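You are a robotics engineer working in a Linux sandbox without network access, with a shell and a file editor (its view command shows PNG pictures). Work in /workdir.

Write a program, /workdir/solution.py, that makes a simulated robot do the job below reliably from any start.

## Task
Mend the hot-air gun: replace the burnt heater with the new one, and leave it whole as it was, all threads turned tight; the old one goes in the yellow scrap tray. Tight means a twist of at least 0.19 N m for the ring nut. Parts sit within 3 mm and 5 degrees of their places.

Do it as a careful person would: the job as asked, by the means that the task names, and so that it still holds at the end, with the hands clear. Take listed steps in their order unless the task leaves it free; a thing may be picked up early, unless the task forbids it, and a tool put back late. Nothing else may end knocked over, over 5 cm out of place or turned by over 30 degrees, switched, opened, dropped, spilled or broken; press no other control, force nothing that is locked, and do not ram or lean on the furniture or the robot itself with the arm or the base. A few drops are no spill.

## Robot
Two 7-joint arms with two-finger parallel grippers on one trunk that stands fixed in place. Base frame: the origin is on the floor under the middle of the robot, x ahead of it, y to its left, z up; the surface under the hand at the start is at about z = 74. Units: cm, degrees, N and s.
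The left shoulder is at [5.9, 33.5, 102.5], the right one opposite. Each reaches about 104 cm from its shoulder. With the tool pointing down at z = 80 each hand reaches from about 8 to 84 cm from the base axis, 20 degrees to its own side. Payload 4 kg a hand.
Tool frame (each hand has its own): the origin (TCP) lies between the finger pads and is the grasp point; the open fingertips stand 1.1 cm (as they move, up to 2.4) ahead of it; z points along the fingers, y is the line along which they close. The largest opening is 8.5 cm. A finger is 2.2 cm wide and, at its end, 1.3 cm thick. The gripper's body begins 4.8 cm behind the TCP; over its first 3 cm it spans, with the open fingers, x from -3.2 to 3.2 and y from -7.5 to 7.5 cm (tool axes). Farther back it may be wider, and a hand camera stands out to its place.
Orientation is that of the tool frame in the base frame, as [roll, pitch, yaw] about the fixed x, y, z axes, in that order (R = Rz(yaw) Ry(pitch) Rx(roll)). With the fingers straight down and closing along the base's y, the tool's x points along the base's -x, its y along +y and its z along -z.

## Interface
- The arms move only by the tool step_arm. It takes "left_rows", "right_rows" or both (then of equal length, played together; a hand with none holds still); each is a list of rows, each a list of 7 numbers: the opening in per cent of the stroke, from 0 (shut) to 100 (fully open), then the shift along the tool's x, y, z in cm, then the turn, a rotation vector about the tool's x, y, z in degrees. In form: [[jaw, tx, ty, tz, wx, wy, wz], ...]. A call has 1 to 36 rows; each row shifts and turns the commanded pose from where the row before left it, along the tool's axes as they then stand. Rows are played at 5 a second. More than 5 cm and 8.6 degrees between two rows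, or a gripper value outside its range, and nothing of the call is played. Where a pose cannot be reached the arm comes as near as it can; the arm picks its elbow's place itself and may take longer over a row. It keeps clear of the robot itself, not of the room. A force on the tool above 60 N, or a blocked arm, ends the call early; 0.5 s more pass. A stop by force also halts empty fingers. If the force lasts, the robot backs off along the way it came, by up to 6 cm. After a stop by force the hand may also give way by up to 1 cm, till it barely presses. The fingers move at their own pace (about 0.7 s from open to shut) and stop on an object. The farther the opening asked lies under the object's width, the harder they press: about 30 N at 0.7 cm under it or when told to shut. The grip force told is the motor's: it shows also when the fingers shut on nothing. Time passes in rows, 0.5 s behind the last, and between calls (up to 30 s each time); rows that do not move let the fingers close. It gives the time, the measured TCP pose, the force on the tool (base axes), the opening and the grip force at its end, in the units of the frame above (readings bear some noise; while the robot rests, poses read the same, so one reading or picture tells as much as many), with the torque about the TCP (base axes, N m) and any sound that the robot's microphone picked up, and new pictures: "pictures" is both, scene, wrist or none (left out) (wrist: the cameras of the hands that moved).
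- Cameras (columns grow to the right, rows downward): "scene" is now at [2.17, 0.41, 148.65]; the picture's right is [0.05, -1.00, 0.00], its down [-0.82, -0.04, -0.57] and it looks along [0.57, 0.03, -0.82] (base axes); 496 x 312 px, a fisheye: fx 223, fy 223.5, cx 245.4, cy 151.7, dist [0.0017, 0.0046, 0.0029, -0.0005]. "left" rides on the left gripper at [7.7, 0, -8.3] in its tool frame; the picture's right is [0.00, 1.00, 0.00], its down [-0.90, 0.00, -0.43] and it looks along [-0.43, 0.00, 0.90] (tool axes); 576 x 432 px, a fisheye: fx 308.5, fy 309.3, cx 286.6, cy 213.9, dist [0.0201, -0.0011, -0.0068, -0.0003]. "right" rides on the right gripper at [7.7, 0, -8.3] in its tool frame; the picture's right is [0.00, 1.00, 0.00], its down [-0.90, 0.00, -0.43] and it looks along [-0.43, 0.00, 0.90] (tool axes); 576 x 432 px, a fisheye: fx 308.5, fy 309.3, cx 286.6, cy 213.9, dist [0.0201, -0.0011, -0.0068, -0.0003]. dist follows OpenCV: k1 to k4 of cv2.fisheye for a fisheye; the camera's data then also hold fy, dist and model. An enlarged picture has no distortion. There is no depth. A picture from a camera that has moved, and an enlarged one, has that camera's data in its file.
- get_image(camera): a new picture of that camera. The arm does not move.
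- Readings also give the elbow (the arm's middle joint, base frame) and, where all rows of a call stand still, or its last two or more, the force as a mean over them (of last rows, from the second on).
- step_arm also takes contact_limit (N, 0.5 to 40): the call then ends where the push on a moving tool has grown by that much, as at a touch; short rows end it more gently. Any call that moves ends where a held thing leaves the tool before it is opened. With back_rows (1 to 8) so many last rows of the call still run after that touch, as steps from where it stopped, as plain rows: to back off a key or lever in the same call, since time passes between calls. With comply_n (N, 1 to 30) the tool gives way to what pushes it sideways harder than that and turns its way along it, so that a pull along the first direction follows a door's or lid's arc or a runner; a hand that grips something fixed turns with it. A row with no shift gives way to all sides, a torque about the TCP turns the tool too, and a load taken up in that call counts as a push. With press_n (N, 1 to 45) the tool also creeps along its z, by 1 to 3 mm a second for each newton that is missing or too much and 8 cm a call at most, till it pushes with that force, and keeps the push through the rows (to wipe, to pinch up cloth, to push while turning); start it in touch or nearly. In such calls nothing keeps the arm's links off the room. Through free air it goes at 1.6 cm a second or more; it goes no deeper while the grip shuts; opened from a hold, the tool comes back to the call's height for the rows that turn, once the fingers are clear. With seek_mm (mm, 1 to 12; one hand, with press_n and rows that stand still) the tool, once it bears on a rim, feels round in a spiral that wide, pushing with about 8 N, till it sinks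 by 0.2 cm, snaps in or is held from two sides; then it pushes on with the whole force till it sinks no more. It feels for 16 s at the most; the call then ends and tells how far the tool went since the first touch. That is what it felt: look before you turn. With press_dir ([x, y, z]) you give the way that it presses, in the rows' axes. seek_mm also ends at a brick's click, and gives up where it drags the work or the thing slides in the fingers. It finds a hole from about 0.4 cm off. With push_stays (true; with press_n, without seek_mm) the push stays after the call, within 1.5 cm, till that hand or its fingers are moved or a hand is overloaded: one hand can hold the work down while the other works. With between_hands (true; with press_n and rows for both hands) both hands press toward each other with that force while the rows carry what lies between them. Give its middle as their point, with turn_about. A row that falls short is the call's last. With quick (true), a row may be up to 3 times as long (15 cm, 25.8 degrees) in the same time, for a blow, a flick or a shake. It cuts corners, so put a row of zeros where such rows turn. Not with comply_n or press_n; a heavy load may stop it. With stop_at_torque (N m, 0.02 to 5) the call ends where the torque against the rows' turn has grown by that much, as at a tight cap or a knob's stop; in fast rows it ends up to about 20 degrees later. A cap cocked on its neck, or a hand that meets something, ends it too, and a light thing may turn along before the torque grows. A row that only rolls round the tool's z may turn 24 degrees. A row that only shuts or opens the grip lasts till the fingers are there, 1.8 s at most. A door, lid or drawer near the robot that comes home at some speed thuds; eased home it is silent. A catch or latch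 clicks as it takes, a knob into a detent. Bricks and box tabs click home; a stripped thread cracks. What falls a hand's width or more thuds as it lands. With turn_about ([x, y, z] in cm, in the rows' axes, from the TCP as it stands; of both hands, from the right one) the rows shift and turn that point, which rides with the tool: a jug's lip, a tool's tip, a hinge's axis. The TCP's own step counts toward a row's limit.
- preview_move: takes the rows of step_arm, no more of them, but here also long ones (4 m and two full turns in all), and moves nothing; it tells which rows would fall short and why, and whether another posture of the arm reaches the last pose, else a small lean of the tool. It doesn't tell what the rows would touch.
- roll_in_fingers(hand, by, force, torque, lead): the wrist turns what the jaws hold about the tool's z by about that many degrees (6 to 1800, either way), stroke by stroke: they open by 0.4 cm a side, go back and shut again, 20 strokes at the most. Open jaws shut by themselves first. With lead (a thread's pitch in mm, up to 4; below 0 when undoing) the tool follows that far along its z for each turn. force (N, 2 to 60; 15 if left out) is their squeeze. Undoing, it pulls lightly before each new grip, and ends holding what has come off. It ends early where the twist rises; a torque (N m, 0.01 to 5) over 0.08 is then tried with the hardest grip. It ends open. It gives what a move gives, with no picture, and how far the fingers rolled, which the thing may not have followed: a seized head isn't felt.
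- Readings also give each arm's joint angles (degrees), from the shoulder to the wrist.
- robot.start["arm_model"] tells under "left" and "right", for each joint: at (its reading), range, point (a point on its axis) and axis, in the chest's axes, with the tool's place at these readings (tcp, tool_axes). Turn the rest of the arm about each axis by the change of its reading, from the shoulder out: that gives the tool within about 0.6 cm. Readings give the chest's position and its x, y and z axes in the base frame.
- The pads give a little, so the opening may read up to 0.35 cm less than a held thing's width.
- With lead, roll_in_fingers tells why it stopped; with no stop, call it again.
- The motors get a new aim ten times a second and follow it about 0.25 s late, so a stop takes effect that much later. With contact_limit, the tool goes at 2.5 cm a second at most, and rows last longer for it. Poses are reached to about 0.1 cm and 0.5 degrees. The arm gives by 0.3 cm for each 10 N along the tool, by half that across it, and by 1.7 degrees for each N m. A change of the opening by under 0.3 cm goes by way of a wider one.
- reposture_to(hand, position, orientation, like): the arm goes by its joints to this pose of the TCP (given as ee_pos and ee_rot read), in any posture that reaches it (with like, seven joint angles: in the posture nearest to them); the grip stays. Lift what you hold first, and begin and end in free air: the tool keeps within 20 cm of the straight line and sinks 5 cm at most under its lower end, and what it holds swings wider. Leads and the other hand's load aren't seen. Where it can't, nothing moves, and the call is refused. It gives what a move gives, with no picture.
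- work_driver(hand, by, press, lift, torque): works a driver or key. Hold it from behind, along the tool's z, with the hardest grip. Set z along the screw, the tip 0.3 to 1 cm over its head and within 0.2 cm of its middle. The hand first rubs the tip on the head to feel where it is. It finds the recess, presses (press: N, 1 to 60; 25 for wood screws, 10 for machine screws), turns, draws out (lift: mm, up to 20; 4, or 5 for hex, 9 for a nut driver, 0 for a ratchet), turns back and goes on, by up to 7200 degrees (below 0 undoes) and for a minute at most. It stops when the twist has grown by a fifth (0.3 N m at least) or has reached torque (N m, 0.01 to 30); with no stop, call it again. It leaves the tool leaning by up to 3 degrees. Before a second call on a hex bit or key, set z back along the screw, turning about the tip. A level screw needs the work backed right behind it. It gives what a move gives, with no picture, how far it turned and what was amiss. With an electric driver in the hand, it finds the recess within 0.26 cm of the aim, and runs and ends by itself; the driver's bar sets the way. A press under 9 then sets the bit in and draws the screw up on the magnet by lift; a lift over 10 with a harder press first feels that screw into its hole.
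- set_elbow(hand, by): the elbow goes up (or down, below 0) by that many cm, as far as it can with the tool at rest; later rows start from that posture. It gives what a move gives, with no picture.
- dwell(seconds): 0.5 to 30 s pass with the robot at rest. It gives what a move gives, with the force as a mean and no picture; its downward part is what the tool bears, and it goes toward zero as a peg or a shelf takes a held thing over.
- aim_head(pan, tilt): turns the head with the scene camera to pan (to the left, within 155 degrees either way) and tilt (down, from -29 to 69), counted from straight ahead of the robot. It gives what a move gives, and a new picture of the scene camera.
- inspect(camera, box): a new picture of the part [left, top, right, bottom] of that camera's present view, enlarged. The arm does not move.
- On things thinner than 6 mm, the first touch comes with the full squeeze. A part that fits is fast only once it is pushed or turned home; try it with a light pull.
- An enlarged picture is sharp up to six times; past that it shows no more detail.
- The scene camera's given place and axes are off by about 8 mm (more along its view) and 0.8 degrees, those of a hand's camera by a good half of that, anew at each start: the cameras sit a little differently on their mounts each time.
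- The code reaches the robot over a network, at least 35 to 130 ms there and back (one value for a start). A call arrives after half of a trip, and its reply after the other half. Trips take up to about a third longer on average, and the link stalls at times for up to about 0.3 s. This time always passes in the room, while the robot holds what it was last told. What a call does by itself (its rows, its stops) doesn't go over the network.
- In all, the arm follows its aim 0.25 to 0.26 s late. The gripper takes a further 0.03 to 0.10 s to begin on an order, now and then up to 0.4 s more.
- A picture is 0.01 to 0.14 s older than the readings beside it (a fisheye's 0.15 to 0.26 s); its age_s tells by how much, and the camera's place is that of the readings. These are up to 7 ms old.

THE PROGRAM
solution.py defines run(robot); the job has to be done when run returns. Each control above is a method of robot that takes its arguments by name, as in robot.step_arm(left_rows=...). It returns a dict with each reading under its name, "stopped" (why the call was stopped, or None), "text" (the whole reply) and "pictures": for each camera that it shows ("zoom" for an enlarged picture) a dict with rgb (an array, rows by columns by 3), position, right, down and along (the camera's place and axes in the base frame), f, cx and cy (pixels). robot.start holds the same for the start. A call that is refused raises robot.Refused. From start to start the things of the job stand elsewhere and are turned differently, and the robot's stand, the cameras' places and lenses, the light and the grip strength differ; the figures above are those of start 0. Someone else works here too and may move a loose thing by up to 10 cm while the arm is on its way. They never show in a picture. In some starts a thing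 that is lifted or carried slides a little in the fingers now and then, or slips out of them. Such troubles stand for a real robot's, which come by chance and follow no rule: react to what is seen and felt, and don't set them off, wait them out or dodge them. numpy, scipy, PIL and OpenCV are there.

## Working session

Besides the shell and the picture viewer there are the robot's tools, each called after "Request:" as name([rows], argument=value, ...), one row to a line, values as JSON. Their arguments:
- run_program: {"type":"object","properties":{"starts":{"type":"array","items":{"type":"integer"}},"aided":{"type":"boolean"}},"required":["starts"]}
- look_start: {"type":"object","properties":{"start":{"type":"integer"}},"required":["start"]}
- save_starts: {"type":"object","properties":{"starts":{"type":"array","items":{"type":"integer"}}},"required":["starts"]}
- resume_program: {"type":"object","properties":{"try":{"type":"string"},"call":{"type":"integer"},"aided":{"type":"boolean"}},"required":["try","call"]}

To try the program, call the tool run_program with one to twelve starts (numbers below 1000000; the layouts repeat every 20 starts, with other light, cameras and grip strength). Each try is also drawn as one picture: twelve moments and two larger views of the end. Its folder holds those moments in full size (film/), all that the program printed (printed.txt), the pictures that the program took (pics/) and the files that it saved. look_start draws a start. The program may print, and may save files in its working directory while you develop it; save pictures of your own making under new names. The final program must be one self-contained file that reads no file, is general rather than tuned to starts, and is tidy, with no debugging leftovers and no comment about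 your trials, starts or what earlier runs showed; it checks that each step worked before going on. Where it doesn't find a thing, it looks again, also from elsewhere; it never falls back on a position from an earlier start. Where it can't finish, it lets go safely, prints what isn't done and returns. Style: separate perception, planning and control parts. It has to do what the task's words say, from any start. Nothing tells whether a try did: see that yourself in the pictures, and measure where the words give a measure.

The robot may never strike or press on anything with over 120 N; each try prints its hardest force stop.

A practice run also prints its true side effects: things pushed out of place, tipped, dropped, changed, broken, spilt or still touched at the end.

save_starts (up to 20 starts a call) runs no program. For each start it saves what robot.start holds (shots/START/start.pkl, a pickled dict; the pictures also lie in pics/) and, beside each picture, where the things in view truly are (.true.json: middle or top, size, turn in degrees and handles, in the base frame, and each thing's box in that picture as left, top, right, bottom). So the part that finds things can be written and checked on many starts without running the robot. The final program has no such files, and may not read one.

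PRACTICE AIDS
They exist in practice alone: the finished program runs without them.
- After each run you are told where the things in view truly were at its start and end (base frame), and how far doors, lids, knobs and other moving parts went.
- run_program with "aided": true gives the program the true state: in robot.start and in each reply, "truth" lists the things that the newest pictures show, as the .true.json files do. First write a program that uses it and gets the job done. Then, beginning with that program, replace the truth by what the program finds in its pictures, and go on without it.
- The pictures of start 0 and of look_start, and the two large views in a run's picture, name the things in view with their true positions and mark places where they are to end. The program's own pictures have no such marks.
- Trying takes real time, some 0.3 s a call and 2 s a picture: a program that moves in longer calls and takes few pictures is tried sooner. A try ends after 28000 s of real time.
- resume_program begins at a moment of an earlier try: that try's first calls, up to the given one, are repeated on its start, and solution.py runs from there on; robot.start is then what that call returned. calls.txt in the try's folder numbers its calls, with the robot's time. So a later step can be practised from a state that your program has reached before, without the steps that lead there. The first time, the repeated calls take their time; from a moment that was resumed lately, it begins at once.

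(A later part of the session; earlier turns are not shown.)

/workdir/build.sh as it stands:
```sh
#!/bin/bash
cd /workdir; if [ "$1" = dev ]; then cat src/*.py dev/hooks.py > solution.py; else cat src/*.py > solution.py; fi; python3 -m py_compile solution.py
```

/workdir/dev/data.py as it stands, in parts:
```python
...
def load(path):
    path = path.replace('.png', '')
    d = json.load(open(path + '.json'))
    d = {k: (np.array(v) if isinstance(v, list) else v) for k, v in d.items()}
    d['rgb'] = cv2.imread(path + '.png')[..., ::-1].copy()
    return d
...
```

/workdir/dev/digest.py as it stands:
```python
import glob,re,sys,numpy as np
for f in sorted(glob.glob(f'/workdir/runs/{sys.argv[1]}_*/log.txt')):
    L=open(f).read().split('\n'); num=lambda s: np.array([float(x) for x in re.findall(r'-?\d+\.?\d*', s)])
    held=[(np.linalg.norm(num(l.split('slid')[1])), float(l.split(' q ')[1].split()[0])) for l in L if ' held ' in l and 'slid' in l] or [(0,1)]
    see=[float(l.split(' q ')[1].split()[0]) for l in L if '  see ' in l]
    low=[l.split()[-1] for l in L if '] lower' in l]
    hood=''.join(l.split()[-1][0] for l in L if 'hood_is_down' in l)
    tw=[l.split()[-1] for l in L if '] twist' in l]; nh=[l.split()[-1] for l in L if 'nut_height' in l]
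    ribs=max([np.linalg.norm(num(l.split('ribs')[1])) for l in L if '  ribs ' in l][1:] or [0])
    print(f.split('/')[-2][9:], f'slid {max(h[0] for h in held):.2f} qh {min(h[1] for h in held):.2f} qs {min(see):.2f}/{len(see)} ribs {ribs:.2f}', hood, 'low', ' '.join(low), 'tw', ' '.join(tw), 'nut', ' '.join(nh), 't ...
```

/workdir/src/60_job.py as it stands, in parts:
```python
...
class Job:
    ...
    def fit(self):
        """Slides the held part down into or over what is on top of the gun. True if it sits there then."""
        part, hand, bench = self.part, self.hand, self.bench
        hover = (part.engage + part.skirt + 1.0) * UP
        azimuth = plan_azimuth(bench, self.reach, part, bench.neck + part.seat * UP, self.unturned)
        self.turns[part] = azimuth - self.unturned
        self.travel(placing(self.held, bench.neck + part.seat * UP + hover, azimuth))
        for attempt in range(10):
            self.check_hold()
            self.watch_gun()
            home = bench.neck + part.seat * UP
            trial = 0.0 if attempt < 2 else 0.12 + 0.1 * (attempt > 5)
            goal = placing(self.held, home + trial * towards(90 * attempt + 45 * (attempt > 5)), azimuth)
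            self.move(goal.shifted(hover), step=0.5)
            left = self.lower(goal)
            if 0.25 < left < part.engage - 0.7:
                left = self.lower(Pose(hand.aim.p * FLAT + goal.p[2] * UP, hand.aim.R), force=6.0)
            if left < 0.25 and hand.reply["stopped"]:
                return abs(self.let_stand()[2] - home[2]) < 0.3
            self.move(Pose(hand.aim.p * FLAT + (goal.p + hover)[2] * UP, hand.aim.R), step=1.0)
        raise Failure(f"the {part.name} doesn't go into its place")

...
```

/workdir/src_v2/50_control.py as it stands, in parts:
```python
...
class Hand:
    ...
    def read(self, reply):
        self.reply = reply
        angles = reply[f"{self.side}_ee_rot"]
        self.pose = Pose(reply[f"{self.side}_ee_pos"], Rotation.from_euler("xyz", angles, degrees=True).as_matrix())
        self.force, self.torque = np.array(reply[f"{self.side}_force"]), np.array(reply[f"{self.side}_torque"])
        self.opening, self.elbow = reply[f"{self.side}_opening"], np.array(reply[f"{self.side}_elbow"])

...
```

```bash
cd /workdir; ls runs | tail -15; python3 dev/digest.py 024; cat dev/hooks.py
```

```text
021_start17
022_start17
023_start17
024_start17
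024_start37
024_start46
024_start47
024_start48
024_start53
024_start54
024_start55
024_start57
024_start58
024_start59
024_start60
17 slid 0.21 qh 0.80 qs 0.78/15 ribs 0.15 TT low 0.06 -0.02 0.64 -0.03 -0.08 -0.04 -0.05 -0.09 -0.04 1.73 -0.09 1.72 1.69 0.02 tw -0.01 nut -0.84 takes 4 ['Stopped: the']
37 slid 1.24 qh 0.80 qs 0.62/15 ribs 0.13 TT low -0.0 -0.11 0.62 -0.16 -0.22 -0.18 -0.11 1.42 -0.18 -0.16 1.68 -0.17 -0.17 -0.09 tw 0.0 nut -0.8 takes 4 ['Stopped: the']
46 slid 0.34 qh 0.80 qs 0.76/15 ribs 0.11 TT low -0.11 -0.16 0.59 -0.19 -0.19 -0.18 1.61 -0.17 -0.19 1.62 -0.16 -0.21 1.6 -0.15 tw -0.02 nut -0.79 takes 4 ['Stopped: the']
47 slid 0.20 qh 0.84 qs 0.82/15 ribs 0.09 TT low -0.01 -0.02 0.72 0.0 0.0 -0.02 0.02 -0.0 0.03 0.02 -0.01 0.02 0.05 -0.03 tw -0.02 nut -0.82 takes 4 ['Stopped: the']
48 slid 1.02 qh 0.60 qs 0.74/15 ribs 0.07 TT low 0.03 -0.01 0.71 0.02 0.05 0.07 0.08 0.06 0.02 1.84 1.84 0.08 0.03 -0.05 tw 0.02 nut -0.77 takes 4 ['Stopped: the']
53 slid 0.16 qh 0.87 qs 0.80/10 ribs 0.08 TT low 0.09 tw 0.0 nut -0.77 takes 2 ['Stopped: the']
54 slid 0.12 qh 0.86 qs 0.84/15 ribs 0.13 FFTT low 0.0 -0.01 0.86 0.06 0.01 1.79 1.73 -0.03 0.01 1.78 0.02 -0.01 -0.03 -0.06 tw -0.01 nut -0.78 takes 4 ['Stopped: the']
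55 slid 0.13 qh 0.79 qs 0.83/15 ribs 0.09 TT low 0.07 -0.02 0.57 -0.01 -0.04 0.02 0.05 0.03 0.04 0.02 0.01 -0.01 1.79 0.02 tw 0.04 nut -0.77 takes 4 ['Stopped: the']
57 slid 0.18 qh 0.83 qs 0.85/15 ribs 0.05 TT low -0.03 -0.09 0.66 -0.03 -0.04 -0.06 -0.09 -0.09 -0.1 1.76 1.75 1.74 1.73 -0.08 tw -0.01 nut -0.82 takes 4 ['Stopped: the', 'The hand isn']
58 slid 0.19 qh 0.86 qs 0.59/15 ribs 0.08 TT low -0.04 -0.09 0.65 -0.03 -0.05 -0.05 -0.03 1.47 -0.05 1.74 1.71 -0.07 -0.04 -0.1 tw -0.02 nut -0.76 takes 4 ['Stopped: the']
59 slid 0.25 qh 0.79 qs 0.74/15 ribs 0.10 TT low -0.17 -0.22 0.72 0.02 -0.0 -0.0 1.77 0.0 0.01 1.78 1.77 -0.05 -0.03 -0.21 tw 0.0 nut -0.87 takes 4 ['Stopped: the']
60 slid 0.28 qh 0.81 qs 0.77/15 ribs 0.07 TT low -0.02 -0.06 0.8 1.73 0.1 0.08 1.81 1.71 0.04 0.08 1.83 1.65 0.03 -0.09 tw -0.06 nut -0.79 takes 4 ['Stopped: the']


# ---- development hooks
np.set_printoptions(precision=2, suppress=True, linewidth=200)
_TRUTH = {}
_LAST = {}
def _name(shape, pose):
    if shape in (HEATER, SEATED_HEATER):
        c = pose.along(3.9); d = lambda n: np.linalg.norm(c - _TRUTH[n]['centre']) if n in _TRUTH else 99
        return min(('new heater', 'burnt heater'), key=d), 3.9
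    return {id(BARREL): ('steel barrel', 3.85), id(HOOD): ('mica hood', 3.1), id(NECK): ('hot-air gun handle', -6.6)}.get(id(shape), ('?', 0))
class _Spy:
    def __init__(s, robot): s.r = robot; s.start = robot.start; s.Refused = robot.Refused; s.n = 0; s.t = 0
    def __getattr__(s, name):
        def call(**kw):
            r = getattr(s.r, name)(**kw); s.n += 1; s.t = r.get('t', s.t); s.last = r
            if r.get('truth'):
                _TRUTH.clear(); _TRUTH.update({t['name']: t for t in r['truth']})
                for k, t in _TRUTH.items():
                    p = np.array(t.get('centre', t.get('top', [0, 0, 0])))
                    held = _J and _J.part and _J.part.name.split()[-1] in k + (' barrel' if k in ('ring nut', 'air nozzle') else '')
                    if k in _LAST and np.linalg.norm(p - _LAST[k]) > 0.9 and not held and k not in ('ring nut', 'air nozzle', 'heat shield ring'): _log('   *moved', k, _LAST[k], '->', p, t.get('tilt'))
                    _LAST[k] = p
                    if held: del _LAST[k]
            extra = [l for l in r['text'].split('\n') if not l.startswith(('t:', 'left_', 'right_', 'chest', 'head pan', 'truth', 'left joints allow', 'right joints allow')) and l.strip()]
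            if extra and name in ('step_arm', 'preview_move', 'set_elbow', 'dwell', 'reposture_to'):
                e = ' '.join(extra).replace('(left hand): ', '').replace('; the commanded pose is now the measured one', '').replace('the force on the tool changed by as much as', 'contact').replace('stopped in ', '').replace(" was asked; the commanded pose now lies on the row's line, as far along as the tool got", '')
                if 'every row' not in e: _log(f'   !{name} {e[:230]}', r.get('left_ee_pos', ''), r.get('left_force', ''), r.get('left_opening', ''))
            return r
        return call
def _log(*a): print(f'[{_S.n} {_S.t:.0f}]', *a)
def _err(shape, pose):
    name, h = _name(shape, pose); t = _TRUTH.get(name)
    return f"{name} err {pose.along(h) - t['centre']} tilt {pose.lean:.1f}/{t.get('tilt')}" if t and 'centre' in t else f'{name} at {pose.p} lean {pose.lean:.1f}'
def _wrap(cls, name, after):
    f = getattr(cls, name)
    def g(self, *a, **k):
        r = f(self, *a, **k); after(self, r, *a, **k); return r
    setattr(cls, name, g)
def _spy(name, after):
    f = globals()[name]
    def g(*a, **k):
        r = f(*a, **k); after(r, *a, **k); return r
    globals()[name] = g
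_spy('sight_upright', lambda s, view, shape, foot, *a, **k: _log('  see', _err(shape, s.pose), f'q {s.quality:.2f} off {s.pose.p - foot}'))
_spy('sight_held', lambda s, view, tool, part, held: _log('  held', _err(part.shape, s.pose), f'q {s.quality:.2f} grip {(tool.inverse() @ s.pose).along(part.grip)} slid {(tool.inverse() @ s.pose).p - held.p}'))
_spy('fuse', lambda p, a, b: _log('    fused', _err(a.shape, p), f'q2 {b.quality:.2f} by {p.p - a.pose.p}'))
for _n in ('hood_is_down', 'tray_is_filled'): _spy(_n, lambda r, *a, _n=_n: _log('  ', _n, r))
_spy('find_tray', lambda s, *a: _log('  tray', s and (s.pose.p, round(bearing(s.pose.R[:, 0])), round(s.quality, 2)), _TRUTH.get('scrap yellow', {}).get('top')))
def _state(self, n, r): _log(n, r if r is not None else '', self.hand.pose.p, attitude_angles(self.hand.pose.R).round(), 'q', np.round(self.hand.reply['left_joint angles']), 'elbow', self.hand.elbow.round())
for _n in ('take', 'park', 'fit', 'discard', 'undo_nut', 'do_up_nut', 'pick_up'):
    if hasattr(Job, _n): _wrap(Job, _n, lambda self, r, *a, _n=_n, **k: _state(self, _n, r))
for _n in ('lower', 'nut_height'): _wrap(Job, _n, lambda self, r, *a, _n=_n, **k: _log(_n, round(r, 2)))
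_wrap(Job, 'see_ribs', lambda self, r: _log('  ribs', r - self.bench.neck - (0 if self.ribs is None else self.ribs)))
_wrap(Job, 'leave_nut', lambda self, r: None)
_ln = Job.leave_nut
def _leave(self): _log('twist', self.hand.torque[2]); _ln(self)
Job.leave_nut = _leave
_wrap(Job, 'survey', lambda self, r: _log('survey mount', self.cameras.mount, 'neck', self.bench.neck, 'head', self.cameras.head_mount, 'leaflet', self.bench.leaflet and (self.bench.leaflet.inward(self.bench.centre)[0].round(1), round(bearing(self.bench.leaflet.R[:, 0]))), 'usual', self.usual, 'swing', self.swing, 'spots', len(self.bench.spots), sum(s[2] < self.bench.level - 0.5 for s in self.bench.spots)))
_J = None
_wrap(Job, '__init__', lambda self, r, *a: globals().update(_J=self))
def _steps(self, f=Job.steps):
    import traceback
    def guard(g):
        def h():
            try: g()
            except Exception: _log(traceback.format_exc().replace('\n', '\n[ ')); raise
        return h
    return [(n, guard(g)) for n, g in f(self)]
Job.steps = _steps
_wd = Job.withdraw
def _withdraw(self):
    _wd(self)
    if 'Stopped' in _BUF.getvalue():
        _S.get_image(camera='scene'); _log('end', {k: (t.get('centre'), t.get('tilt')) for k, t in _TRUTH.items()})
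        for v in self.overviews(): pass
Job.withdraw = _withdraw
_run = run
def run(robot):
    global _S, _BUF
    import io, contextlib, traceback, sys
    _S = _Spy(robot); _BUF = buf = io.StringIO()
    with contextlib.redirect_stdout(buf):
        try: _run(_S)
        except Exception: print(traceback.format_exc())
    open('log.txt', 'w').write(buf.getvalue())
    print('\n'.join(l[:160] for l in buf.getvalue().strip().split('\n') if not l.startswith('['))[-300:])
```

```bash
cd /workdir; cut -c1-260 runs/024_start47/log.txt | sed -n '1,400p' | grep -n -A22 "^\[[0-9 ]*\] discard" | head -60; echo ------; cut -c1-260 runs/024_start53/log.txt | tail -50
```

```text
50:[132 275] discard  [57.88 -0.22 92.81] [104.  90.  10.] q [28. 54. -3. 42. -4. 90. 46.] elbow [ 37.  18. 127.]
51-[134 278]   ribs [-0.04 -0.08  0.  ]
52-[135 278]   see hot-air gun handle at [48.27  2.5  88.58] lean 0.2 q 0.82 off [-0.01 -0.1  -0.08]
53-[136 278]     fused hot-air gun handle at [48.26  2.51 88.58] lean 0.5 q2 0.69 by [-0.01  0.01 -0.01]
54-[138 281]   see new heater at [40.25 14.58 75.4 ] lean 0.1 q 0.98 off [-0.06 -0.14  0.04]
55-[140 287] take  [40.29 14.53 81.44] [88. 20. -0.] q [-47.  73. -43. 118. -39.  36. 150.] elbow [ 33.  63. 115.]
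56-[142 288]   held new heater at [40.35 14.54 78.23] lean 0.4 q 0.94 grip [-0.08  0.02  0.06] slid [-0.02 -0.02  0.1 ]
57-[144 292]   held new heater at [48.26  2.6  89.58] lean 0.4 q 0.94 grip [-0.08  0.01  0.07] slid [-0. -0.  0.]
58-[145 292]     fused new heater at [48.25  2.62 89.62] lean 0.3 q2 0.76 by [-0.01  0.02  0.04]
59-[146 292]   ribs [-0.02  0.03  0.  ]
60-[148 297]    !step_arm row 9 contact [48.27, 2.48, 92.92] [0.4, 0.0, 0.7] 1.64
61-[149 298] lower 0.0
62-[151 299]   held new heater at [48.32  2.5  89.71] lean 0.3 q 0.93 grip [-0.08  0.01  0.07] slid [-0.03 -0.    0.03]
63-[152 299]     fused new heater at [48.31  2.52 89.73] lean 0.2 q2 0.82 by [-0.01  0.02  0.02]
64-[153 299]   ribs [-0.03  0.03  0.  ]
65-[155 303]    !step_arm row 9 contact [48.22, 2.56, 92.94] [1.7, -0.1, 1.3] 1.64
66-[156 304] lower 0.0
67-[158 305]   held new heater at [48.19  2.67 89.69] lean 0.3 q 0.93 grip [-0.08  0.01  0.07] slid [-0.01 -0.01  0.02]
68-[159 305]     fused new heater at [48.18  2.67 89.69] lean 0.2 q2 0.85 by [-0.01 -0.01 -0.  ]
69-[160 305]   ribs [-0.03  0.03  0.  ]
70-[162 310]    !step_arm row 10 contact [48.18, 2.59, 92.94] [0.1, -0.3, -0.4] 1.64
71-[163 311] lower -0.02
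72-[165 312]   held new heater at [48.13  2.66 89.64] lean 0.3 q 0.94 grip [-0.08  0.01  0.07] slid [ 0.   -0.01 -0.01]
------
[19 27]   tray (array([47.41,  1.84, 74.96]), 129, 0.9) None
[19 27] survey mount [ 0.64 -0.25 -0.28 -0.04 -0.34  0.41] neck [58.2   2.46 88.66] head [ 0.15  0.22 -0.28 -0.99 -0.    0.29] leaflet (np.float64(18.4), -177) usual 88 swing (60, 110) spots 544 76
[21 39]   see steel barrel at [58.26  2.43 88.68] lean 0.5 q 0.95 off [ 0.07 -0.03  0.03]
[22 39]     fused steel barrel at [58.26  2.46 88.65] lean 0.4 q2 0.82 by [ 0.    0.03 -0.03]
[72 190] twist 0.0
[75 195] undo_nut  [58.42  9.95 91.97] [88. 20.  0.] q [-11.  55.  -8.  87. -66.  75. 139.] elbow [ 39.  40. 127.]
[77 196]   see steel barrel at [58.24  2.4  88.67] lean 0.6 q 0.95 off [-0.03 -0.06  0.01]
[78 196]     fused steel barrel at [58.24  2.45 88.66] lean 0.4 q2 0.83 by [ 0.    0.05 -0.01]
[80 202] take  [58.2   2.39 93.21] [88. 20.  0.] q [ -5.  53. -11.  88. -71.  68. 137.] elbow [ 39.  36. 128.]
[81 202]   ribs [-0.08 -0.    0.  ]
[83 204]   ribs [-0.06  0.01  0.  ]
[85 206]    hood_is_down True
[87 207]    hood_is_down True
[89 208]   held steel barrel at [58.19  2.53 97.6 ] lean 0.6 q 0.93 grip [ 0.06 -0.03 -0.18] slid [ 0.04 -0.08 -0.09]
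[90 208]     fused steel barrel at [58.19  2.53 97.53] lean 0.4 q2 0.76 by [-0.01  0.   -0.07]
[92 213]   held steel barrel at [65.54  9.85 77.76] lean 0.5 q 0.91 grip [ 0.05 -0.04 -0.18] slid [ 0.05 -0.01 -0.02]
[94 217]    !step_arm row 9 contact [65.62, 9.81, 79.54] [-0.9, 0.0, -0.3] 2.69
[95 218] lower 0.09
[98 221]   see steel barrel at [65.58  9.83 74.97] lean 0.4 q 0.91 off [-0.13 -0.1  -0.07]
[98 221] park  [65.83 16.4  81.9 ] [88. 20.  0.] q [-14.  73.  -6.  63. -62.  82. 136.] elbow [ 45.  43. 115.]
[100 224]   see mica hood at [58.21  2.48 88.59] lean 0.4 q 0.95 off [-0.03  0.03 -0.07]
[101 224]     fused mica hood at [58.22  2.47 88.61] lean 0.4 q2 0.81 by [ 0.01 -0.01  0.03]
[103 230] take  [58.21  2.43 92.89] [88. 20.  0.] q [ -5.  54. -11.  88. -71.  68. 138.] elbow [ 40.  36. 128.]
[105 232]   held mica hood at [58.24  2.53 95.95] lean 0.7 q 0.87 grip [ 0.19 -0.02 -0.23] slid [ 0.1  -0.06 -0.11]
[106 232]     fused mica hood at [58.23  2.54 95.93] lean 0.5 q2 0.76 by [-0.01  0.01 -0.02]
[107 239]    !step_arm row 13 the held thing left the tool [59.67, 15.96, 80.76] [0.4, 0.0, 0.3] 1.32
[108 239] Traceback (most recent call last):
[   File "solution.py", line 1616, in h
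[     try: g()
[          ~^^
[   File "solution.py", line 1482, in remove_hood
[     self.park()
[     ~~~~~~~~~^^
[   File "solution.py", line 1588, in g
[     r = f(self, *a, **k); after(self, r, *a, **k); return r
[   File "solution.py", line 1330, in park
[     self.travel(placing(self.held, spot + hover, azimuth))
[     ~~~~~~~~~~~^^^^^^^^^^^^^^^^^^^^^^^^^^^^^^^^^^^^^^^^^^^
[   File "solution.py", line 1259, in travel
[     if not self.move(*self.route(goal, gap), gap=gap):
[            ~~~~~~~~~^^^^^^^^^^^^^^^^^^^^^^^^^^^^^^^^^
[   File "solution.py", line 1250, in move
[     self.feel_hold()
[     ~~~~~~~~~~~~~~^^
[   File "solution.py", line 1236, in feel_hold
[     raise Dropped(f"the {part.name} has left the hand")
[ <run_path>.Dropped: the mica hood has left the hand
[ 
Stopped: the mica hood has left the hand. Not done: take off the mica hood; put the burnt heater in the scrap tray; fit the new heater; put the mica hood back; put the barrel back; turn the ring nut tight.
[111 244] end {}
```

```bash
cd /workdir; cut -c1-260 runs/024_start57/log.txt | tail -40; tail -30 runs/024_start57/calls.txt | cut -c1-250
```

```text
[195 356]   held new heater at [58.3   2.14 89.68] lean 0.7 q 0.88 grip [-0.15 -0.06  0.39] slid [-0.03  0.    0.04]
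[196 356]     fused new heater at [58.3   2.16 89.71] lean 0.7 q2 0.88 by [0.   0.02 0.04]
[197 356]   ribs [0.02 0.01 0.  ]
[199 360]    !step_arm row 5 contact [58.43, 2.47, 94.83] [0.9, 0.1, 0.4] 1.64
[200 361] lower 1.75
[202 362]   held new heater at [58.41  2.12 89.64] lean 0.7 q 0.91 grip [-0.15 -0.06  0.39] slid [-0.02 -0.    0.03]
[203 362]     fused new heater at [58.41  2.14 89.65] lean 0.8 q2 0.88 by [0.   0.02 0.01]
[204 362]   ribs [0.02 0.01 0.  ]
[206 365]    !step_arm row 5 contact [58.62, 2.86, 94.83] [-0.3, 0.1, -0.3] 1.64
[207 366] lower 1.74
[209 367]   held new heater at [58.71  2.55 89.65] lean 0.4 q 0.88 grip [-0.14 -0.06  0.38] slid [0.   0.01 0.01]
[210 367]     fused new heater at [58.71  2.54 89.62] lean 0.5 q2 0.89 by [-0.   -0.01 -0.03]
[211 367]   ribs [0.01 0.01 0.  ]
[213 371]    !step_arm row 5 contact [57.99, 2.93, 94.85] [0.4, -0.4, 0.8] 1.64
[214 372] lower 1.73
[215 373] Traceback (most recent call last):
[   File "solution.py", line 1616, in h
[     try: g()
[          ~^^
[   File "solution.py", line 1531, in <lambda>
[     ("fit the new heater", lambda: self.install(NEW_ELEMENT)),
[                                    ~~~~~~~~~~~~^^^^^^^^^^^^^
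[   File "solution.py", line 1498, in install
[     if self.fit():
[        ~~~~~~~~^^
[   File "solution.py", line 1588, in g
[     r = f(self, *a, **k); after(self, r, *a, **k); return r
[   File "solution.py", line 1362, in fit
[     raise Failure(f"the {part.name} doesn't go into its place")
[ <run_path>.Failure: the new heater doesn't go into its place
[ 
Stopped: the new heater doesn't go into its place. Not done: fit the new heater; put the mica hood back; put the barrel back; turn the ring nut tight.
[217 378]   held new heater at [67.14 15.95 76.8 ] lean 0.2 q 0.87 grip [-0.15 -0.06  0.39] slid [ 0.02 -0.01 -0.  ]
[219 382]    !step_arm row 8 contact [67.41, 16.1, 81.13] [0.4, 0.2, 0.1] 1.64
[220 382] lower -0.08
[223 385]   see new heater at [67.46 15.9  75.05] lean 0.3 q 0.98 off [-0.01  0.01  0.19]
[223 385] park  [67.66 22.72 83.59] [88. 20. -0.] q [140. -94. 103.  55.  13.  75.  98.] elbow [ 39.  59. 100.]
[226 390] end {}
[229 394]    !step_arm left hand out of reach, approached as far as the arm can: row 6 (row 6: joint 1 at its end (1 is at the shoulder); short by 0.5 cm and 4.0 degrees) [54.96, 8.84, 108.71] [-0.5, 0.5, -0.5] 4.31
The hand isn't clear of the bench: the arm was stopped on its way.
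200 360.7 s step_arm
201 361.9 s step_arm
202 361.9 s inspect
203 362.3 s inspect
204 362.7 s inspect
205 363.7 s step_arm
206 365.3 s step_arm
207 366.1 s step_arm
208 367.3 s step_arm
209 367.4 s inspect
210 367.8 s inspect
211 368.2 s inspect
212 369.3 s step_arm
213 370.8 s step_arm
214 371.6 s step_arm
215 372.8 s step_arm
216 378.1 s step_arm
217 378.2 s inspect
218 379.5 s step_arm
219 381.7 s step_arm
220 382.5 s step_arm
221 383.5 s step_arm
222 385.3 s step_arm
223 385.4 s inspect
224 387.3 s step_arm
225 390.2 s step_arm
226 390.2 s get_image
227 392.0 s step_arm
228 392.1 s get_image
229 394.3 s step_arm
```

```bash
cd /workdir; python3 - <<'E'
import re
p='src/60_job.py'; s=open(p).read()
s=s.replace('''            if left < 0.25 and hand.reply["stopped"]:''','''            if -0.45 < left < 0.25:''')
open(p,'w').write(s)
E
./build.sh dev; for s in 17 37 46 47 48 54 55 57 58 59 60; do echo "== $s"; grep -E "^\[[0-9 ]*\] (take|park|discard|fit|undo_nut) " runs/024_start$s/log.txt | cut -c1-150; done | head -100
```

```text
== 17
[75 212] undo_nut  [58.37 10.1  92.05] [88. 20. -0.] q [-25.  60. -33.  87. -50.  61. 130.] elbow [ 38.  49. 124.]
[80 220] take  [58.22  2.58 93.29] [88. 20. -0.] q [-18.  58. -35.  88. -54.  54. 129.] elbow [ 40.  44. 125.]
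[98 240] park  [65.92 16.6  82.15] [88. 20. -0.] q [-24.  76. -28.  62. -42.  72. 127.] elbow [ 43.  50. 113.]
[103 250] take  [58.27  2.45 93.05] [88. 20. -0.] q [-19.  59. -36.  87. -52.  53. 128.] elbow [ 40.  45. 125.]
[114 266] park  [58.26 22.53 81.69] [88. 20. -0.] q [-34.  72. -28.  78. -39.  69. 136.] elbow [ 38.  56. 116.]
[119 276] take  [58.24  3.4  93.22] [88. 20. -0.] q [-20.  59. -37.  88. -51.  53. 127.] elbow [ 40.  46. 124.]
[132 301] discard  [43.48  7.44 92.36] [-13. 100.  -0.] q [ 16.  24. -28. 105.  21.  46. 138.] elbow [ 22.  29. 141.]
[140 316] take  [50.28 14.76 81.72] [88. 20. -0.] q [-35.  69. -34. 100. -45.  52. 146.] elbow [ 38.  56. 118.]
[221 401] park  [67.46 22.74 83.68] [88. 20. -0.] q [-28.  78. -32.  53. -35.  79. 122.] elbow [ 42.  53. 111.]
== 37
[75 188] undo_nut  [58.6  10.07 92.12] [88. 20. -0.] q [-13.  55. -11.  86. -64.  73. 138.] elbow [ 39.  41. 127.]
[80 195] take  [58.39  2.42 93.38] [88. 20. -0.] q [ -6.  54. -13.  88. -69.  67. 136.] elbow [ 39.  37. 128.]
[98 218] park  [60.1  19.33 83.4 ] [88. 20.  0.] q [-20.  67.  -8.  77. -59.  79. 143.] elbow [ 42.  47. 119.]
[103 227] take  [58.35  2.43 92.91] [88. 20.  0.] q [ -6.  54. -13.  88. -69.  67. 136.] elbow [ 40.  37. 127.]
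[114 243] park  [67.59 20.81 81.69] [88. 20.  0.] q [-18.  76.  -8.  54. -57.  86. 131.] elbow [ 45.  46. 112.]
[119 253] take  [58.4   3.16 92.35] [88. 20.  0.] q [ -7.  55. -14.  88. -68.  67. 137.] elbow [ 40.  38. 127.]
[132 277] discard  [44.36  7.2  91.7 ] [-14. 100.  -0.] q [ 30.  23.  -8. 104.  10.  44. 150.] elbow [ 20.  25. 141.]
[140 291] take  [50.42 14.6  81.55] [88. 20. -0.] q [-22.  63. -13. 100. -62.  66. 158.] elbow [ 41.  47. 121.]
[221 376] park  [59.91 25.32 83.54] [88. 20. -0.] q [-28.  69. -14.  72. -50.  81. 139.] elbow [ 40.  52. 118.]
== 46
[75 200] undo_nut  [58.71  9.85 92.01] [88. 20. -0.] q [-24.  60. -33.  86. -49.  61. 130.] elbow [ 39.  49. 124.]
[80 208] take  [58.33  2.39 93.25] [88. 20. -0.] q [-18.  59. -35.  87. -54.  54. 129.] elbow [ 40.  45. 125.]
[98 228] park  [65.8  16.72 81.8 ] [88. 20. -0.] q [-24.  77. -28.  62. -42.  72. 128.] elbow [ 43.  50. 113.]
[103 237] take  [58.29  2.39 93.09] [88. 20. -0.] q [-19.  59. -36.  87. -52.  53. 128.] elbow [ 40.  45. 124.]
[114 252] park  [58.27 22.18 81.91] [88. 20. -0.] q [-34.  72. -28.  78. -40.  69. 136.] elbow [ 39.  56. 116.]
[119 260] take  [58.55  3.15 92.97] [88. 20. -0.] q [-20.  60. -37.  87. -51.  54. 128.] elbow [ 40.  46. 124.]
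[132 284] discard  [40.58  5.75 92.06] [ 21. 100.  -0.] q [ 32.  24. -17. 103.  21.  52.  99.] elbow [ 20.  25. 141.]
[140 297] take  [50.4  14.7  81.42] [88. 20.  0.] q [-34.  69. -33.  99. -46.  52. 146.] elbow [ 38.  56. 118.]
[221 378] park  [66.03 22.89 83.45] [88. 20.  0.] q [-30.  78. -32.  57. -35.  78. 124.] elbow [ 41.  54. 112.]
== 47
[75 190] undo_nut  [48.47 10.11 92.01] [88. 20. -0.] q [-38.  59. -47. 107. -45.  45. 135.] elbow [ 34.  56. 124.]
[80 198] take  [48.26  2.49 93.25] [88. 20. -0.] q [-30.  59. -51. 108. -53.  37. 136.] elbow [ 37.  52. 125.]
[98 218] park  [50.02 19.89 81.94] [88. 20. -0.] q [-43.  71. -38.  97. -35.  54. 140.] elbow [ 35.  60. 117.]
[103 227] take  [48.28  2.41 93.19] [88. 20.  0.] q [-30.  60. -52. 108. -51.  36. 135.] elbow [ 37.  52. 125.]
[114 244] park  [57.62 22.6  81.78] [88. 20.  0.] q [-39.  74. -37.  79. -31.  65. 131.] elbow [ 37.  59. 114.]
[119 253] take  [48.28  3.21 93.17] [88. 20.  0.] q [-32.  60. -53. 108. -49.  36. 133.] elbow [ 37.  53. 124.]
[132 275] discard  [57.88 -0.22 92.81] [104.  90.  10.] q [28. 54. -3. 42. -4. 90. 46.] elbow [ 37.  18. 127.]
[140 287] take  [40.29 14.53 81.44] [88. 20. -0.] q [-47.  73. -43. 118. -39.  36. 150.] elbow [ 33.  63. 115.]
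[221 372] park  [50.16 25.71 83.41] [88. 20. -0.] q [-50.  71. -41.  93. -26.  61. 133.] elbow [ 31.  64. 116.]
== 48
[81 209] undo_nut  [53.64 -0.03 92.09] [88. 20.  0.] q [  4.  50.  -1.  98. -81.  71. 146.] elbow [ 38.  32. 129.]
[86 217] take  [53.24 -7.6  93.29] [88. 20.  0.] q [ 11.  50.  -3.  96. -86.  65. 143.] elbow [ 38.  27. 130.]
[104 236] park  [54.98  9.52 81.95] [88. 20.  0.] q [ -6.  64.   1.  93. -75.  76. 156.] elbow [ 43.  37. 121.]
[109 246] take  [53.26 -7.53 93.  ] [88. 20.  0.] q [ 10.  50.  -4.  96. -86.  65. 143.] elbow [ 38.  27. 129.]
[120 262] park  [57.94 15.36 81.75] [88. 20.  0.] q [-11.  66.   2.  84. -69.  81. 151.] elbow [ 44.  41. 120.]
[125 271] take  [53.41 -6.73 93.09] [88. 20.  0.] q [  9.  50.  -6.  96. -84.  64. 143.] elbow [ 38.  29. 130.]
[142 300] discard  [42.44 -6.59 92.03] [ 80. 110.  -0.] q [68. 49. 29. 62. -6. 85. 55.] elbow [ 18.   4. 130.]
[150 313] take  [45.4   4.58 81.55] [88. 20.  0.] q [ -5.  61.  -6. 112. -82.  66. 172.] elbow [ 43.  37. 123.]
[231 398] park  [53.75 23.09 82.66] [88. 20.  0.] q [-23.  64.  -3.  88. -58.  81. 153.] elbow [ 40.  49. 121.]
== 54
[75 195] undo_nut  [53.65 -0.01 91.94] [88. 20. -0.] q [  8.  50.   6.  99. -84.  76. 148.] elbow [ 38.  29. 129.]
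[80 203] take  [53.21 -7.55 93.23] [88. 20. -0.] q [ 16.  49.   4.  97. -90.  70. 144.] elbow [ 37.  25. 130.]
[102 230] park  [54.82  9.39 81.78] [88. 20. -0.] q [ -2.  63.   8.  93. -78.  80. 157.] elbow [ 44.  35. 121.]
[107 239] take  [53.41 -7.69 93.12] [88. 20. -0.] q [ 15.  50.   2.  96. -88.  69. 143.] elbow [ 37.  25. 130.]
[118 257] park  [62.12 10.87 81.92] [88. 20. -0.] q [ -3.  68.   8.  76. -76.  84. 145.] elbow [ 45.  36. 118.]
[123 266] take  [53.36 -6.9  93.04] [88. 20.  0.] q [ 14.  49.   2.  97. -88.  69. 144.] elbow [ 37.  26. 130.]
[138 300] discard  [ 63.33 -10.88  94.43] [99. 70. 10.] q [ 34.  63.  28.  25. -47.  92.  56.] elbow [ 38.  12. 121.]
[146 312] take  [45.23  4.55 81.37] [88. 20.  0.] q [-13.  62. -17. 113. -78.  56. 170.] elbow [ 42.  42. 122.]
[227 396] park  [56.42 15.5  83.24] [88. 20. -0.] q [-21.  65. -15.  88. -58.  70. 147.] elbow [ 41.  47. 121.]
== 55
[79 192] undo_nut  [48.49  9.88 91.99] [88. 20.  0.] q [-43.  67. -60. 107. -28.  37. 120.] elbow [ 33.  60. 119.]
[84 200] take  [48.41  2.44 93.24] [88. 20. -0.] q [-35.  67. -63. 108. -33.  28. 119.] elbow [ 37.  56. 120.]
[102 218] park  [55.99 16.45 81.91] [88. 20. -0.] q [-41.  79. -51.  87. -21.  51. 123.] elbow [ 37.  61. 111.]
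[107 227] take  [48.2   2.48 93.  ] [88. 20. -0.] q [-35.  67. -63. 108. -33.  28. 119.] elbow [ 37.  56. 119.]
[118 242] park  [48.44 22.59 81.7 ] [88. 20. -0.] q [-53.  77. -50.  98. -16.  51. 127.] elbow [ 30.  66. 112.]
[123 250] take  [48.33  3.15 93.08] [88. 20.  0.] q [-36.  68. -64. 108. -30.  29. 118.] elbow [ 37.  57. 119.]
[136 270] discard  [ 39.61 -12.39  91.95] [ 90. 100.   0.] q [ 51.  47. -11.  60.  13.  82.  28.] elbow [ 26.   9. 131.]
[144 281] take  [40.29 14.58 81.59] [88. 20.  0.] q [-55.  83. -58. 118.  -7.  28. 120.] elbow [ 29.  68. 109.]
[225 361] park  [57.55 22.62 83.7 ] [88. 20.  0.] q [-48.  84. -62.  79.  -3.  60. 109.] elbow [ 33.  65. 107.]
== 57
[75 203] undo_nut  [58.65  9.88 92.08] [88. 20. -0.] q [137. -88.  95.  88.  20.  49.  79.] elbow [ 37.  61. 105.]
[80 210] take  [58.37  2.32 93.24] [88. 20. -0.] q [144. -86.  95.  90.  21.  40.  74.] elbow [ 41.  57. 106.]
[98 230] park  [66.08 16.28 81.93] [88. 20. -0.] q [140. -99.  96.  64.  24.  65.  91.] elbow [39. 59. 97.]
[103 239] take  [58.24  2.5  93.05] [88. 20. -0.] q [144. -86.  95.  90.  22.  40.  73.] elbow [ 40.  57. 106.]
[115 258] park  [58.62 22.47 81.93] [88. 20. -0.] q [130. -86. 118.  80.  -1.  60. 110.] elbow [ 34.  65. 106.]
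[120 266] take  [58.27  3.26 92.85] [88. 20. -0.] q [145. -76. 110.  90.  -8.  39.  97.] elbow [ 40.  55. 113.]
[133 290] discard  [43.75  7.33 91.98] [-14. 100.  -0.] q [167. -53.  92. 107.  64.  76. 102.] elbow [ 39.  39. 128.]
[142 306] take  [50.5  14.77 81.55] [88. 20.  0.] q [127. -90. 112. 102.  10.  40. 100.] elbow [ 32.  66. 103.]
[223 385] park  [67.66 22.72 83.59] [88. 20. -0.] q [140. -94. 103.  55.  13.  75.  98.] elbow [ 39.  59. 100.]
== 58
[83 195] undo_nut  [48.97  4.86 92.07] [85. 20.  0.] q [ -6.  49.  -8. 105. -72.  70. 151.] elbow [ 38.  37. 131.]
[88 203] take  [48.5  -2.66 93.3 ] [85. 20.  0.] q [  1.  47. -10. 105. -79.  64. 149.] elbow [ 37.  33. 131.]
[106 227] park  [50.52 27.87 81.05] [85. 20. -0.] q [-27.  66.  -0.  87. -53.  86. 157.] elbow [ 40.  51. 119.]
[111 237] take  [48.46 -2.59 93.12] [85. 20.  0.] q [ -0.  48. -13. 105. -78.  63. 149.] elbow [ 37.  34. 131.]
[122 260] park  [57.93 27.83 80.89] [85. 20. -0.] q [-25.  71.  -2.  70. -54.  90. 146.] elbow [ 42.  50. 116.]
[127 270] take  [48.55 -1.88 93.18] [85. 20.  0.] q [ -2.  48. -14. 105. -77.  63. 148.] elbow [ 37.  35. 131.]
[140 294] discard  [52.04  9.16 91.85] [182. 100.   0.] q [ 44.  44.  38.  73. -28.  82.  -7.] elbow [ 28.  13. 133.]
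[148 308] take  [40.39  9.56 81.35] [95. 20.  0.] q [-45.  78. -48. 126. -67.  21. 174.] elbow [ 34.  62. 112.]
[229 390] park  [39.91  8.45 83.27] [85. 20. -0.] q [-42.  74. -50. 119. -40.  28. 146.] elbow [ 35.  60. 114.]
== 59
[75 215] undo_nut  [58.6   9.78 92.02] [88. 20. -0.] q [-36.  72. -60.  86. -19.  48. 108.] elbow [ 38.  57. 116.]
[80 223] take  [58.26  2.34 93.23] [88. 20. -0.] q [-29.  71. -62.  87. -21.  40. 106.] elbow [ 40.  53. 117.]
[98 250] park  [60.09 32.92 81.01] [88. 20.  0.] q [-48.  85. -53.  61.  -8.  78. 117.] elbow [ 33.  65. 107.]
[103 261] take  [58.26  2.3  93.03] [88. 20.  0.] q [-29.  72. -62.  87. -20.  41. 105.] elbow [ 40.  53. 116.]
[114 284] park  [69.11 -9.15 81.74] [88. 20.  0.] q [ -6.  88. -58.  51. -17.  49. 104.] elbow [ 48.  38. 104.]
[119 295] take  [58.32  2.95 93.09] [88. 20.  0.] q [-30.  72. -63.  87. -18.  41. 104.] elbow [ 40.  54. 116.]
[136 324] discard  [64.2  12.01 91.91] [172. 100.   0.] q [ 18.  58.  -4.  36.   2.  96. -12.] elbow [ 40.  23. 124.]
[144 338] take  [50.28 14.43 81.48] [88. 20.  0.] q [-46.  81. -56.  99. -14.  40. 120.] elbow [ 34.  63. 109.]
[225 424] park  [46.58  8.98 83.43] [88. 20.  0.] q [-44.  82. -62. 109. -12.  28. 115.] elbow [ 35.  63. 109.]
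```

```bash
cd /workdir; cat dev/pic.py dev/logs.py dev/lib.py dev/data.py; ls runs/024_start46; ls runs/024_start46/pics | head -100 | tr '\n' ' '
```

```text
import sys, glob, subprocess
def pics(d):
    calls = [l.split()[-1] for l in open(d + '/calls.txt')]
    files = sorted(f for f in glob.glob(d + '/pics/*.png') if not f.split('/')[-1].startswith('000'))
    return dict(zip([i + 1 for i, c in enumerate(calls) if c in ('inspect', 'get_image', 'aim_head')], files))
if __name__ == '__main__':
    from mont import mont
    files = []
    for a in sys.argv[3:]:
        d, ns = a.split(':'); P = pics('/workdir/runs/' + d)
        files += [P[int(n)] for n in ns.split(',')]
    mont(files, '/workdir/m.png', int(sys.argv[1]), int(sys.argv[2]))
from lib import *
import re, pickle
def nums(s): return np.array([float(x) for x in re.findall(r'-?\d+\.?\d*', s)])
class Run:
    """pairs the log's sightings with their pictures"""
    def __init__(s, d):
        s.d = d; s.log = open(d + '/log.txt').read().split('\n'); s.st = int(d.split('start')[1])
        calls = [l.split()[-1] for l in open(d + '/calls.txt')]
        zooms = sorted(glob.glob(d + '/pics/*_zoom.png')); s.zoom = dict(zip([i + 1 for i, c in enumerate(calls) if c == 'inspect'], zooms))
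        l = [l for l in s.log if 'survey mount' in l][0]; s.mount = nums(l.split('mount')[1])[:6]; s.neck = nums(l.split('neck')[1])[:3]
        s.rig = Pose([7.7, 0, -8.3], Rotation.from_matrix(np.array([[0, 1, 0], [-0.9026, 0, -0.4305], [-0.4305, 0, 0.9026]]).T).as_matrix())
        st = pickle.load(open(f'/workdir/shots/{s.st % 20}/start.pkl', 'rb'))
        s.rig = Pose(st['left_ee_pos'], Rotation.from_euler('xyz', st['left_ee_rot'], degrees=True).as_matrix()).inverse() @ View(st['pictures']['left']).given
    def lines(s, key):
        return [(int(l[1:].split()[0]), l) for l in s.log if key in l]
    def view(s, n): return View(load(s.zoom[n]), s.mount)
    def tool(s, v): return v.given @ s.rig.inverse()
import sys, glob; sys.path.insert(0, '/workdir/dev')
from data import *
for _f in sorted(glob.glob('/workdir/src/*.py')): exec(compile(open(_f).read(), _f, 'exec'))
np.set_printoptions(precision=2, suppress=True, linewidth=160)
def draw(s, size=None, pose=None):
    im = s.view.rgb[..., ::-1].copy()
    pts, px, n = s.outline(pose or s.pose)
    for u, v in px: cv2.circle(im, (int(round(u*16)), int(round(v*16))), 16, (0, 0, 255), -1, cv2.LINE_AA, 4)
    if hasattr(s, 'edges') and pose is None:
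        for (u, v), m in zip(s.edges, s.misses(s.pose)):
            if abs(m) < 0.035: cv2.circle(im, (int(round(u*16)), int(round(v*16))), 16, (0, 255, 0), -1, cv2.LINE_AA, 4)
    cv2.putText(im, f'{s.quality:.2f}', (5, 20), 0, 0.7, (0, 255, 0), 2)
    return im
def sheet(ims, cols, size, out='/workdir/m.png'):
    ims = [cv2.resize(i, (size, int(i.shape[0]*size/i.shape[1])), interpolation=cv2.INTER_AREA) for i in ims]
    h = max(i.shape[0] for i in ims); M = np.zeros((h*((len(ims)+cols-1)//cols), size*cols, 3), np.uint8)
    for k, i in enumerate(ims): M[k//cols*h:k//cols*h+i.shape[0], k%cols*size:(k%cols+1)*size] = i
    cv2.imwrite(out, M)
import json, cv2, numpy as np, glob, os
def load(path):
    path = path.replace('.png', '')
    d = json.load(open(path + '.json'))
    d = {k: (np.array(v) if isinstance(v, list) else v) for k, v in d.items()}
    d['rgb'] = cv2.imread(path + '.png')[..., ::-1].copy()
    return d
def things(start):
    out = {}
    for f in glob.glob(f'/workdir/shots/{start%20}/pics/*.true.json'):
        d = json.load(open(f))
        for t in (d if isinstance(d, list) else d.get('things', d)): out[t['name']] = t
    return out
calls.txt
film
film.png
log.txt
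pics
printed.txt
solution.py
000_left.json 000_left.png 000_right.json 000_right.png 000_scene.json 000_scene.png 002_scene.json 002_scene.png 003_zoom.json 003_zoom.png 004_zoom.json 004_zoom.png 007_left.json 007_left.png 008_zoom.json 008_zoom.png 011_zoom.json 011_zoom.png 013_left.json 013_left.png 014_zoom.json 014_zoom.png 018_zoom.json 018_zoom.png 020_zoom.json 020_zoom.png 021_zoom.json 021_zoom.png 023_zoom.json 023_zoom.png 026_zoom.json 026_zoom.png 027_zoom.json 027_zoom.png 103_zoom.json 103_zoom.png 104_zoom.json 104_zoom.png 107_zoom.json 107_zoom.png 110_zoom.json 110_zoom.png 112_zoom.json 112_zoom.png 114_zoom.json 114_zoom.png 116_zoom.json 116_zoom.png 117_zoom.json 117_zoom.png 119_zoom.json 119_zoom.png 126_zoom.json 126_zoom.png 128_zoom.json 128_zoom.png 129_zoom.json 129_zoom.png 134_zoom.json 134_zoom.png 135_zoom.json 135_zoom.png 137_zoom.json 137_zoom.png 144_zoom.json 144_zoom.png 146_zoom.json 146_zoom.png 147_zoom.json 147_zoom.png 152_zoom.json 152_zoom.png 153_zoom.json 153_zoom.png 156_zoom.json 156_zoom.png 157_left.json 157_left.png 164_left.json 164_left.png 166_zoom.json 166_zoom.png 167_zoom.json 167_zoom.png 168_zoom.json 168_zoom.png 171_zoom.json 171_zoom.png 175_zoom.json 175_zoom.png 177_zoom.json 177_zoom.png 178_zoom.json 178_zoom.png 179_zoom.json 179_zoom.png 185_zoom.json 185_zoom.png 186_zoom.json 186_zoom.png 
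```

```bash
cd /workdir; grep -E "undo_nut " runs/*/log.txt | sed -E 's/.*runs\/([^/]*)\/.*q \[([^]]*)\] elbow.*/\1 \2/' | sed -E 's/^runs\///' | awk '{print}' | cut -c1-140 | awk '{ if ($0 ~ /q \[/) {sub(/\/log.txt.*q \[/," ");} print }' | cut -c1-90 | tail -70; python3 - <<'E'
import pickle,glob
st=pickle.load(open('/workdir/shots/17/start.pkl','rb'))
m=st['arm_model']['left']; print(m['range']); print(m['at'])
for i in range(20):
    st=pickle.load(open(f'/workdir/shots/{i}/start.pkl','rb')); print(i, st['left_joint angles'], st['left_ee_pos'])
E
head -22 runs/024_start57/log.txt | cut -c1-220
```

```text
015_start0  -5.  50.  -6.  99. -74.  71. 147.
015_start18 -28.  58. -43. 104. -51.  47. 137.
015_start4  -2.  59.  -1.  75. -72.  78. 132.
015_start5   8.  50.   6.  99. -84.  76. 148.
017_start1016   7.  50.   4.  98. -83.  74. 147.
017_start103 -14.  51. -11.  98. -66.  71. 145.
017_start13 -13.  55. -11.  87. -65.  74. 138.
017_start17 -37.  73. -62.  86. -16.  48. 106.
017_start18 -13.  50. -18. 105. -68.  64. 149.
017_start19 -12.  55.  -9.  87. -66.  74. 139.
017_start2 -31.  73. -67.  98. -17.  29. 105.
017_start21 -28.  58. -44. 104. -50.  46. 136.
017_start26 -36.  72. -60.  85. -19.  49. 108.
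017_start34 -30.  74. -66.  97. -18.  30. 105.
017_start7 -36.  57. -43. 107. -49.  48. 138.
020_start17 -25.  60. -33.  86. -49.  60. 130.
020_start17 -25.  59. -32.  87. -50.  61. 130.
020_start17 -24.  58. -30.  87. -52.  62. 132.
020_start17 -25.  60. -32.  86. -49.  62. 130.
020_start17 -25.  60. -33.  86. -49.  61. 130.
020_start18 -29.  58. -44. 104. -50.  47. 136.
020_start29  -4.  50.  -4.  99. -75.  72. 147.
020_start30 -14.  51. -10.  97. -67.  72. 145.
020_start31 -14.  51. -12.  98. -66.  71. 145.
020_start36   6.  50.   2.  99. -82.  73. 147.
020_start39 -36.  72. -60.  86. -20.  48. 109.
020_start39 -36.  72. -61.  86. -18.  48. 107.
020_start40  -5.  50.  -5.  99. -74.  71. 147.
020_start40  -5.  50.  -5.  99. -74.  72. 147.
020_start43 -14.  51. -10.  98. -67.  71. 145.
020_start44  -5.  59.  -8.  75. -68.  74. 131.
020_start45   6.  50.   2.  98. -82.  73. 147.
020_start52 -45.  71. -65. 107. -18.  35. 111.
024_start17 -25.  60. -33.  87. -50.  61. 130.
024_start37 -13.  55. -11.  86. -64.  73. 138.
024_start46 -24.  60. -33.  86. -49.  61. 130.
024_start47 -38.  59. -47. 107. -45.  45. 135.
024_start48   4.  50.  -1.  98. -81.  71. 146.
024_start53 -11.  55.  -8.  87. -66.  75. 139.
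024_start54   8.  50.   6.  99. -84.  76. 148.
024_start55 -43.  67. -60. 107. -28.  37. 120.
024_start57 137. -88.  95.  88.  20.  49.  79.
024_start58  -6.  49.  -8. 105. -72.  70. 151.
024_start59 -36.  72. -60.  86. -19.  48. 108.
024_start60  -5.  50.  -5.  99. -74.  72. 147.
[[-175.0, 175.0], [-126.0, 126.0], [-175.0, 175.0], [2.0, 145.0], [-175.0, 175.0], [-117.0, 117.0], [-175.0, 175.0]]
[-10.22, 9.7, -35.22, 81.55, 5.57, 90.48, 155.44]
0 [-8.9, 9.2, -32.9, 82.1, 5.0, 90.1, 156.3] [40.71, 21.35, 113.25]
1 [-13.3, 15.3, -48.0, 77.5, 11.3, 92.0, 146.8] [42.16, 18.37, 113.5]
2 [-4.6, 18.7, -43.5, 77.8, 12.8, 88.4, 142.3] [43.45, 15.03, 110.8]
3 [34.7, 4.7, 1.5, 80.1, -0.1, 95.1, 146.8] [35.04, 13.73, 116.28]
4 [34.5, 8.1, -1.7, 74.2, 0.2, 97.7, 143.8] [35.91, 11.2, 117.39]
5 [32.7, 9.8, -5.4, 69.5, 0.9, 100.8, 142.1] [36.23, 10.14, 118.88]
6 [2.5, 5.2, -14.6, 83.6, 1.3, 91.4, 162.9] [39.51, 23.57, 114.2]
7 [4.4, 7.8, -16.5, 76.7, 2.2, 95.8, 159.5] [40.63, 21.55, 116.44]
8 [27.4, 10.1, -12.2, 68.2, 2.2, 101.9, 141.0] [36.17, 10.27, 119.48]
9 [30.6, 2.3, -0.4, 79.1, 0.0, 98.7, 149.1] [34.01, 16.09, 118.32]
10 [1.1, 12.5, -27.6, 77.1, 5.7, 91.8, 152.0] [42.27, 18.12, 113.73]
11 [3.8, 5.9, -14.3, 79.5, 1.5, 94.8, 162.1] [39.78, 23.03, 116.04]
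12 [31.2, 4.5, -1.0, 71.1, 0.1, 104.4, 147.8] [34.51, 14.95, 121.28]
13 [8.6, 12.3, -18.7, 75.0, 3.9, 93.3, 153.3] [42.49, 17.55, 114.53]
14 [0.9, 17.6, -36.6, 72.1, 10.4, 93.5, 144.5] [43.55, 14.75, 113.82]
15 [29.9, 5.1, -3.9, 77.7, 0.3, 97.3, 146.3] [35.01, 13.76, 117.43]
16 [16.4, 21.6, -23.4, 70.1, 8.4, 89.9, 141.6] [45.03, 9.25, 110.81]
17 [-10.2, 9.7, -35.2, 81.6, 5.6, 90.5, 155.4] [40.83, 21.17, 113.41]
18 [29.7, 4.5, -3.2, 74.9, 0.3, 100.6, 147.1] [34.7, 14.51, 119.28]
19 [31.5, 0.2, 3.1, 74.5, 0.0, 105.3, 151.6] [32.82, 18.35, 121.88]
[4 4]   see steel barrel at [59.66  2.44 88.99] lean 0.5 q 0.85 off [-0.3  -0.05  0.29]
[5 14]    !step_arm left hand out of reach, approached as far as the arm can: row 9 (row 9: joint 1 at its end (1 is at the shoulder); short by 2.0 cm and 1.0 degrees) [53.53, 7.96, 108.76] [0.1, -1.2, 0.5] 8.52
[7 14]   see steel barrel at [58.39  2.59 88.09] lean 0.3 q 0.95 off [-1.26  0.15 -0.9 ]
[9 18]   see steel barrel at [58.26  2.47 88.12] lean 0.4 q 0.93 off [-0.13 -0.13  0.03]
[12 22]   see steel barrel at [58.4   2.33 88.01] lean 0.5 q 0.91 off [ 0.07 -0.2  -0.1 ]
[15 27]   see steel barrel at [58.2   2.06 88.16] lean 0.6 q 0.93 off [-0.15 -0.4   0.08]
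[17 29]   see steel barrel at [58.12  1.88 88.31] lean 0.6 q 0.89 off [-0.19 -0.48  0.22]
[18 29] nut_height -0.82
[19 29]   ribs [-1.22  0.03 -4.5 ]
[19 29]   tray (array([45.67,  6.71, 74.88]), 166, 0.82) None
[19 29]   tray (array([46.05,  6.89, 74.95]), 166, 0.91) None
[19 29] survey mount [-0.3   0.03 -0.62 -0.36  0.38  0.22] neck [58.31  2.46 88.64] head [ 0.01  0.28 -0.45 -0.71 -0.03  0.05] leaflet (np.float64(25.5), -167) usual 88 swing (60, 110) spots 526 76
[21 42]   see steel barrel at [58.35  2.41 88.65] lean 0.4 q 0.95 off [ 0.03 -0.05  0.01]
[22 42]     fused steel barrel at [58.35  2.46 88.63] lean 0.1 q2 0.84 by [ 0.    0.05 -0.01]
[72 198] twist -0.01
[75 203] undo_nut  [58.65  9.88 92.08] [88. 20. -0.] q [137. -88.  95.  88.  20.  49.  79.] elbow [ 37.  61. 105.]
[77 204]   see steel barrel at [58.34  2.43 88.63] lean 0.3 q 0.96 off [-0.01 -0.03  0.  ]
[78 204]     fused steel barrel at [58.34  2.45 88.61] lean 0.1 q2 0.82 by [ 0.    0.02 -0.02]
[80 210] take  [58.37  2.32 93.24] [88. 20. -0.] q [144. -86.  95.  90.  21.  40.  74.] elbow [ 41.  57. 106.]
[81 210]   ribs [-0.03 -0.04  0.  ]
[83 212]   ribs [-0.02 -0.04  0.  ]
[85 214]    hood_is_down True
```

```bash
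cd /workdir; tail -12 runs/024_start53/calls.txt; python3 dev/pic.py 2 760 024_start53:111,113,115,117 2>&1 | tail -3
```

```text
106 232.6 s inspect
107 238.6 s step_arm
108 239.3 s step_arm
109 240.9 s step_arm
110 243.7 s step_arm
111 243.7 s get_image
112 245.3 s step_arm
113 245.4 s get_image
114 248.2 s step_arm
115 248.2 s get_image
116 252.9 s step_arm
117 252.9 s get_image
```

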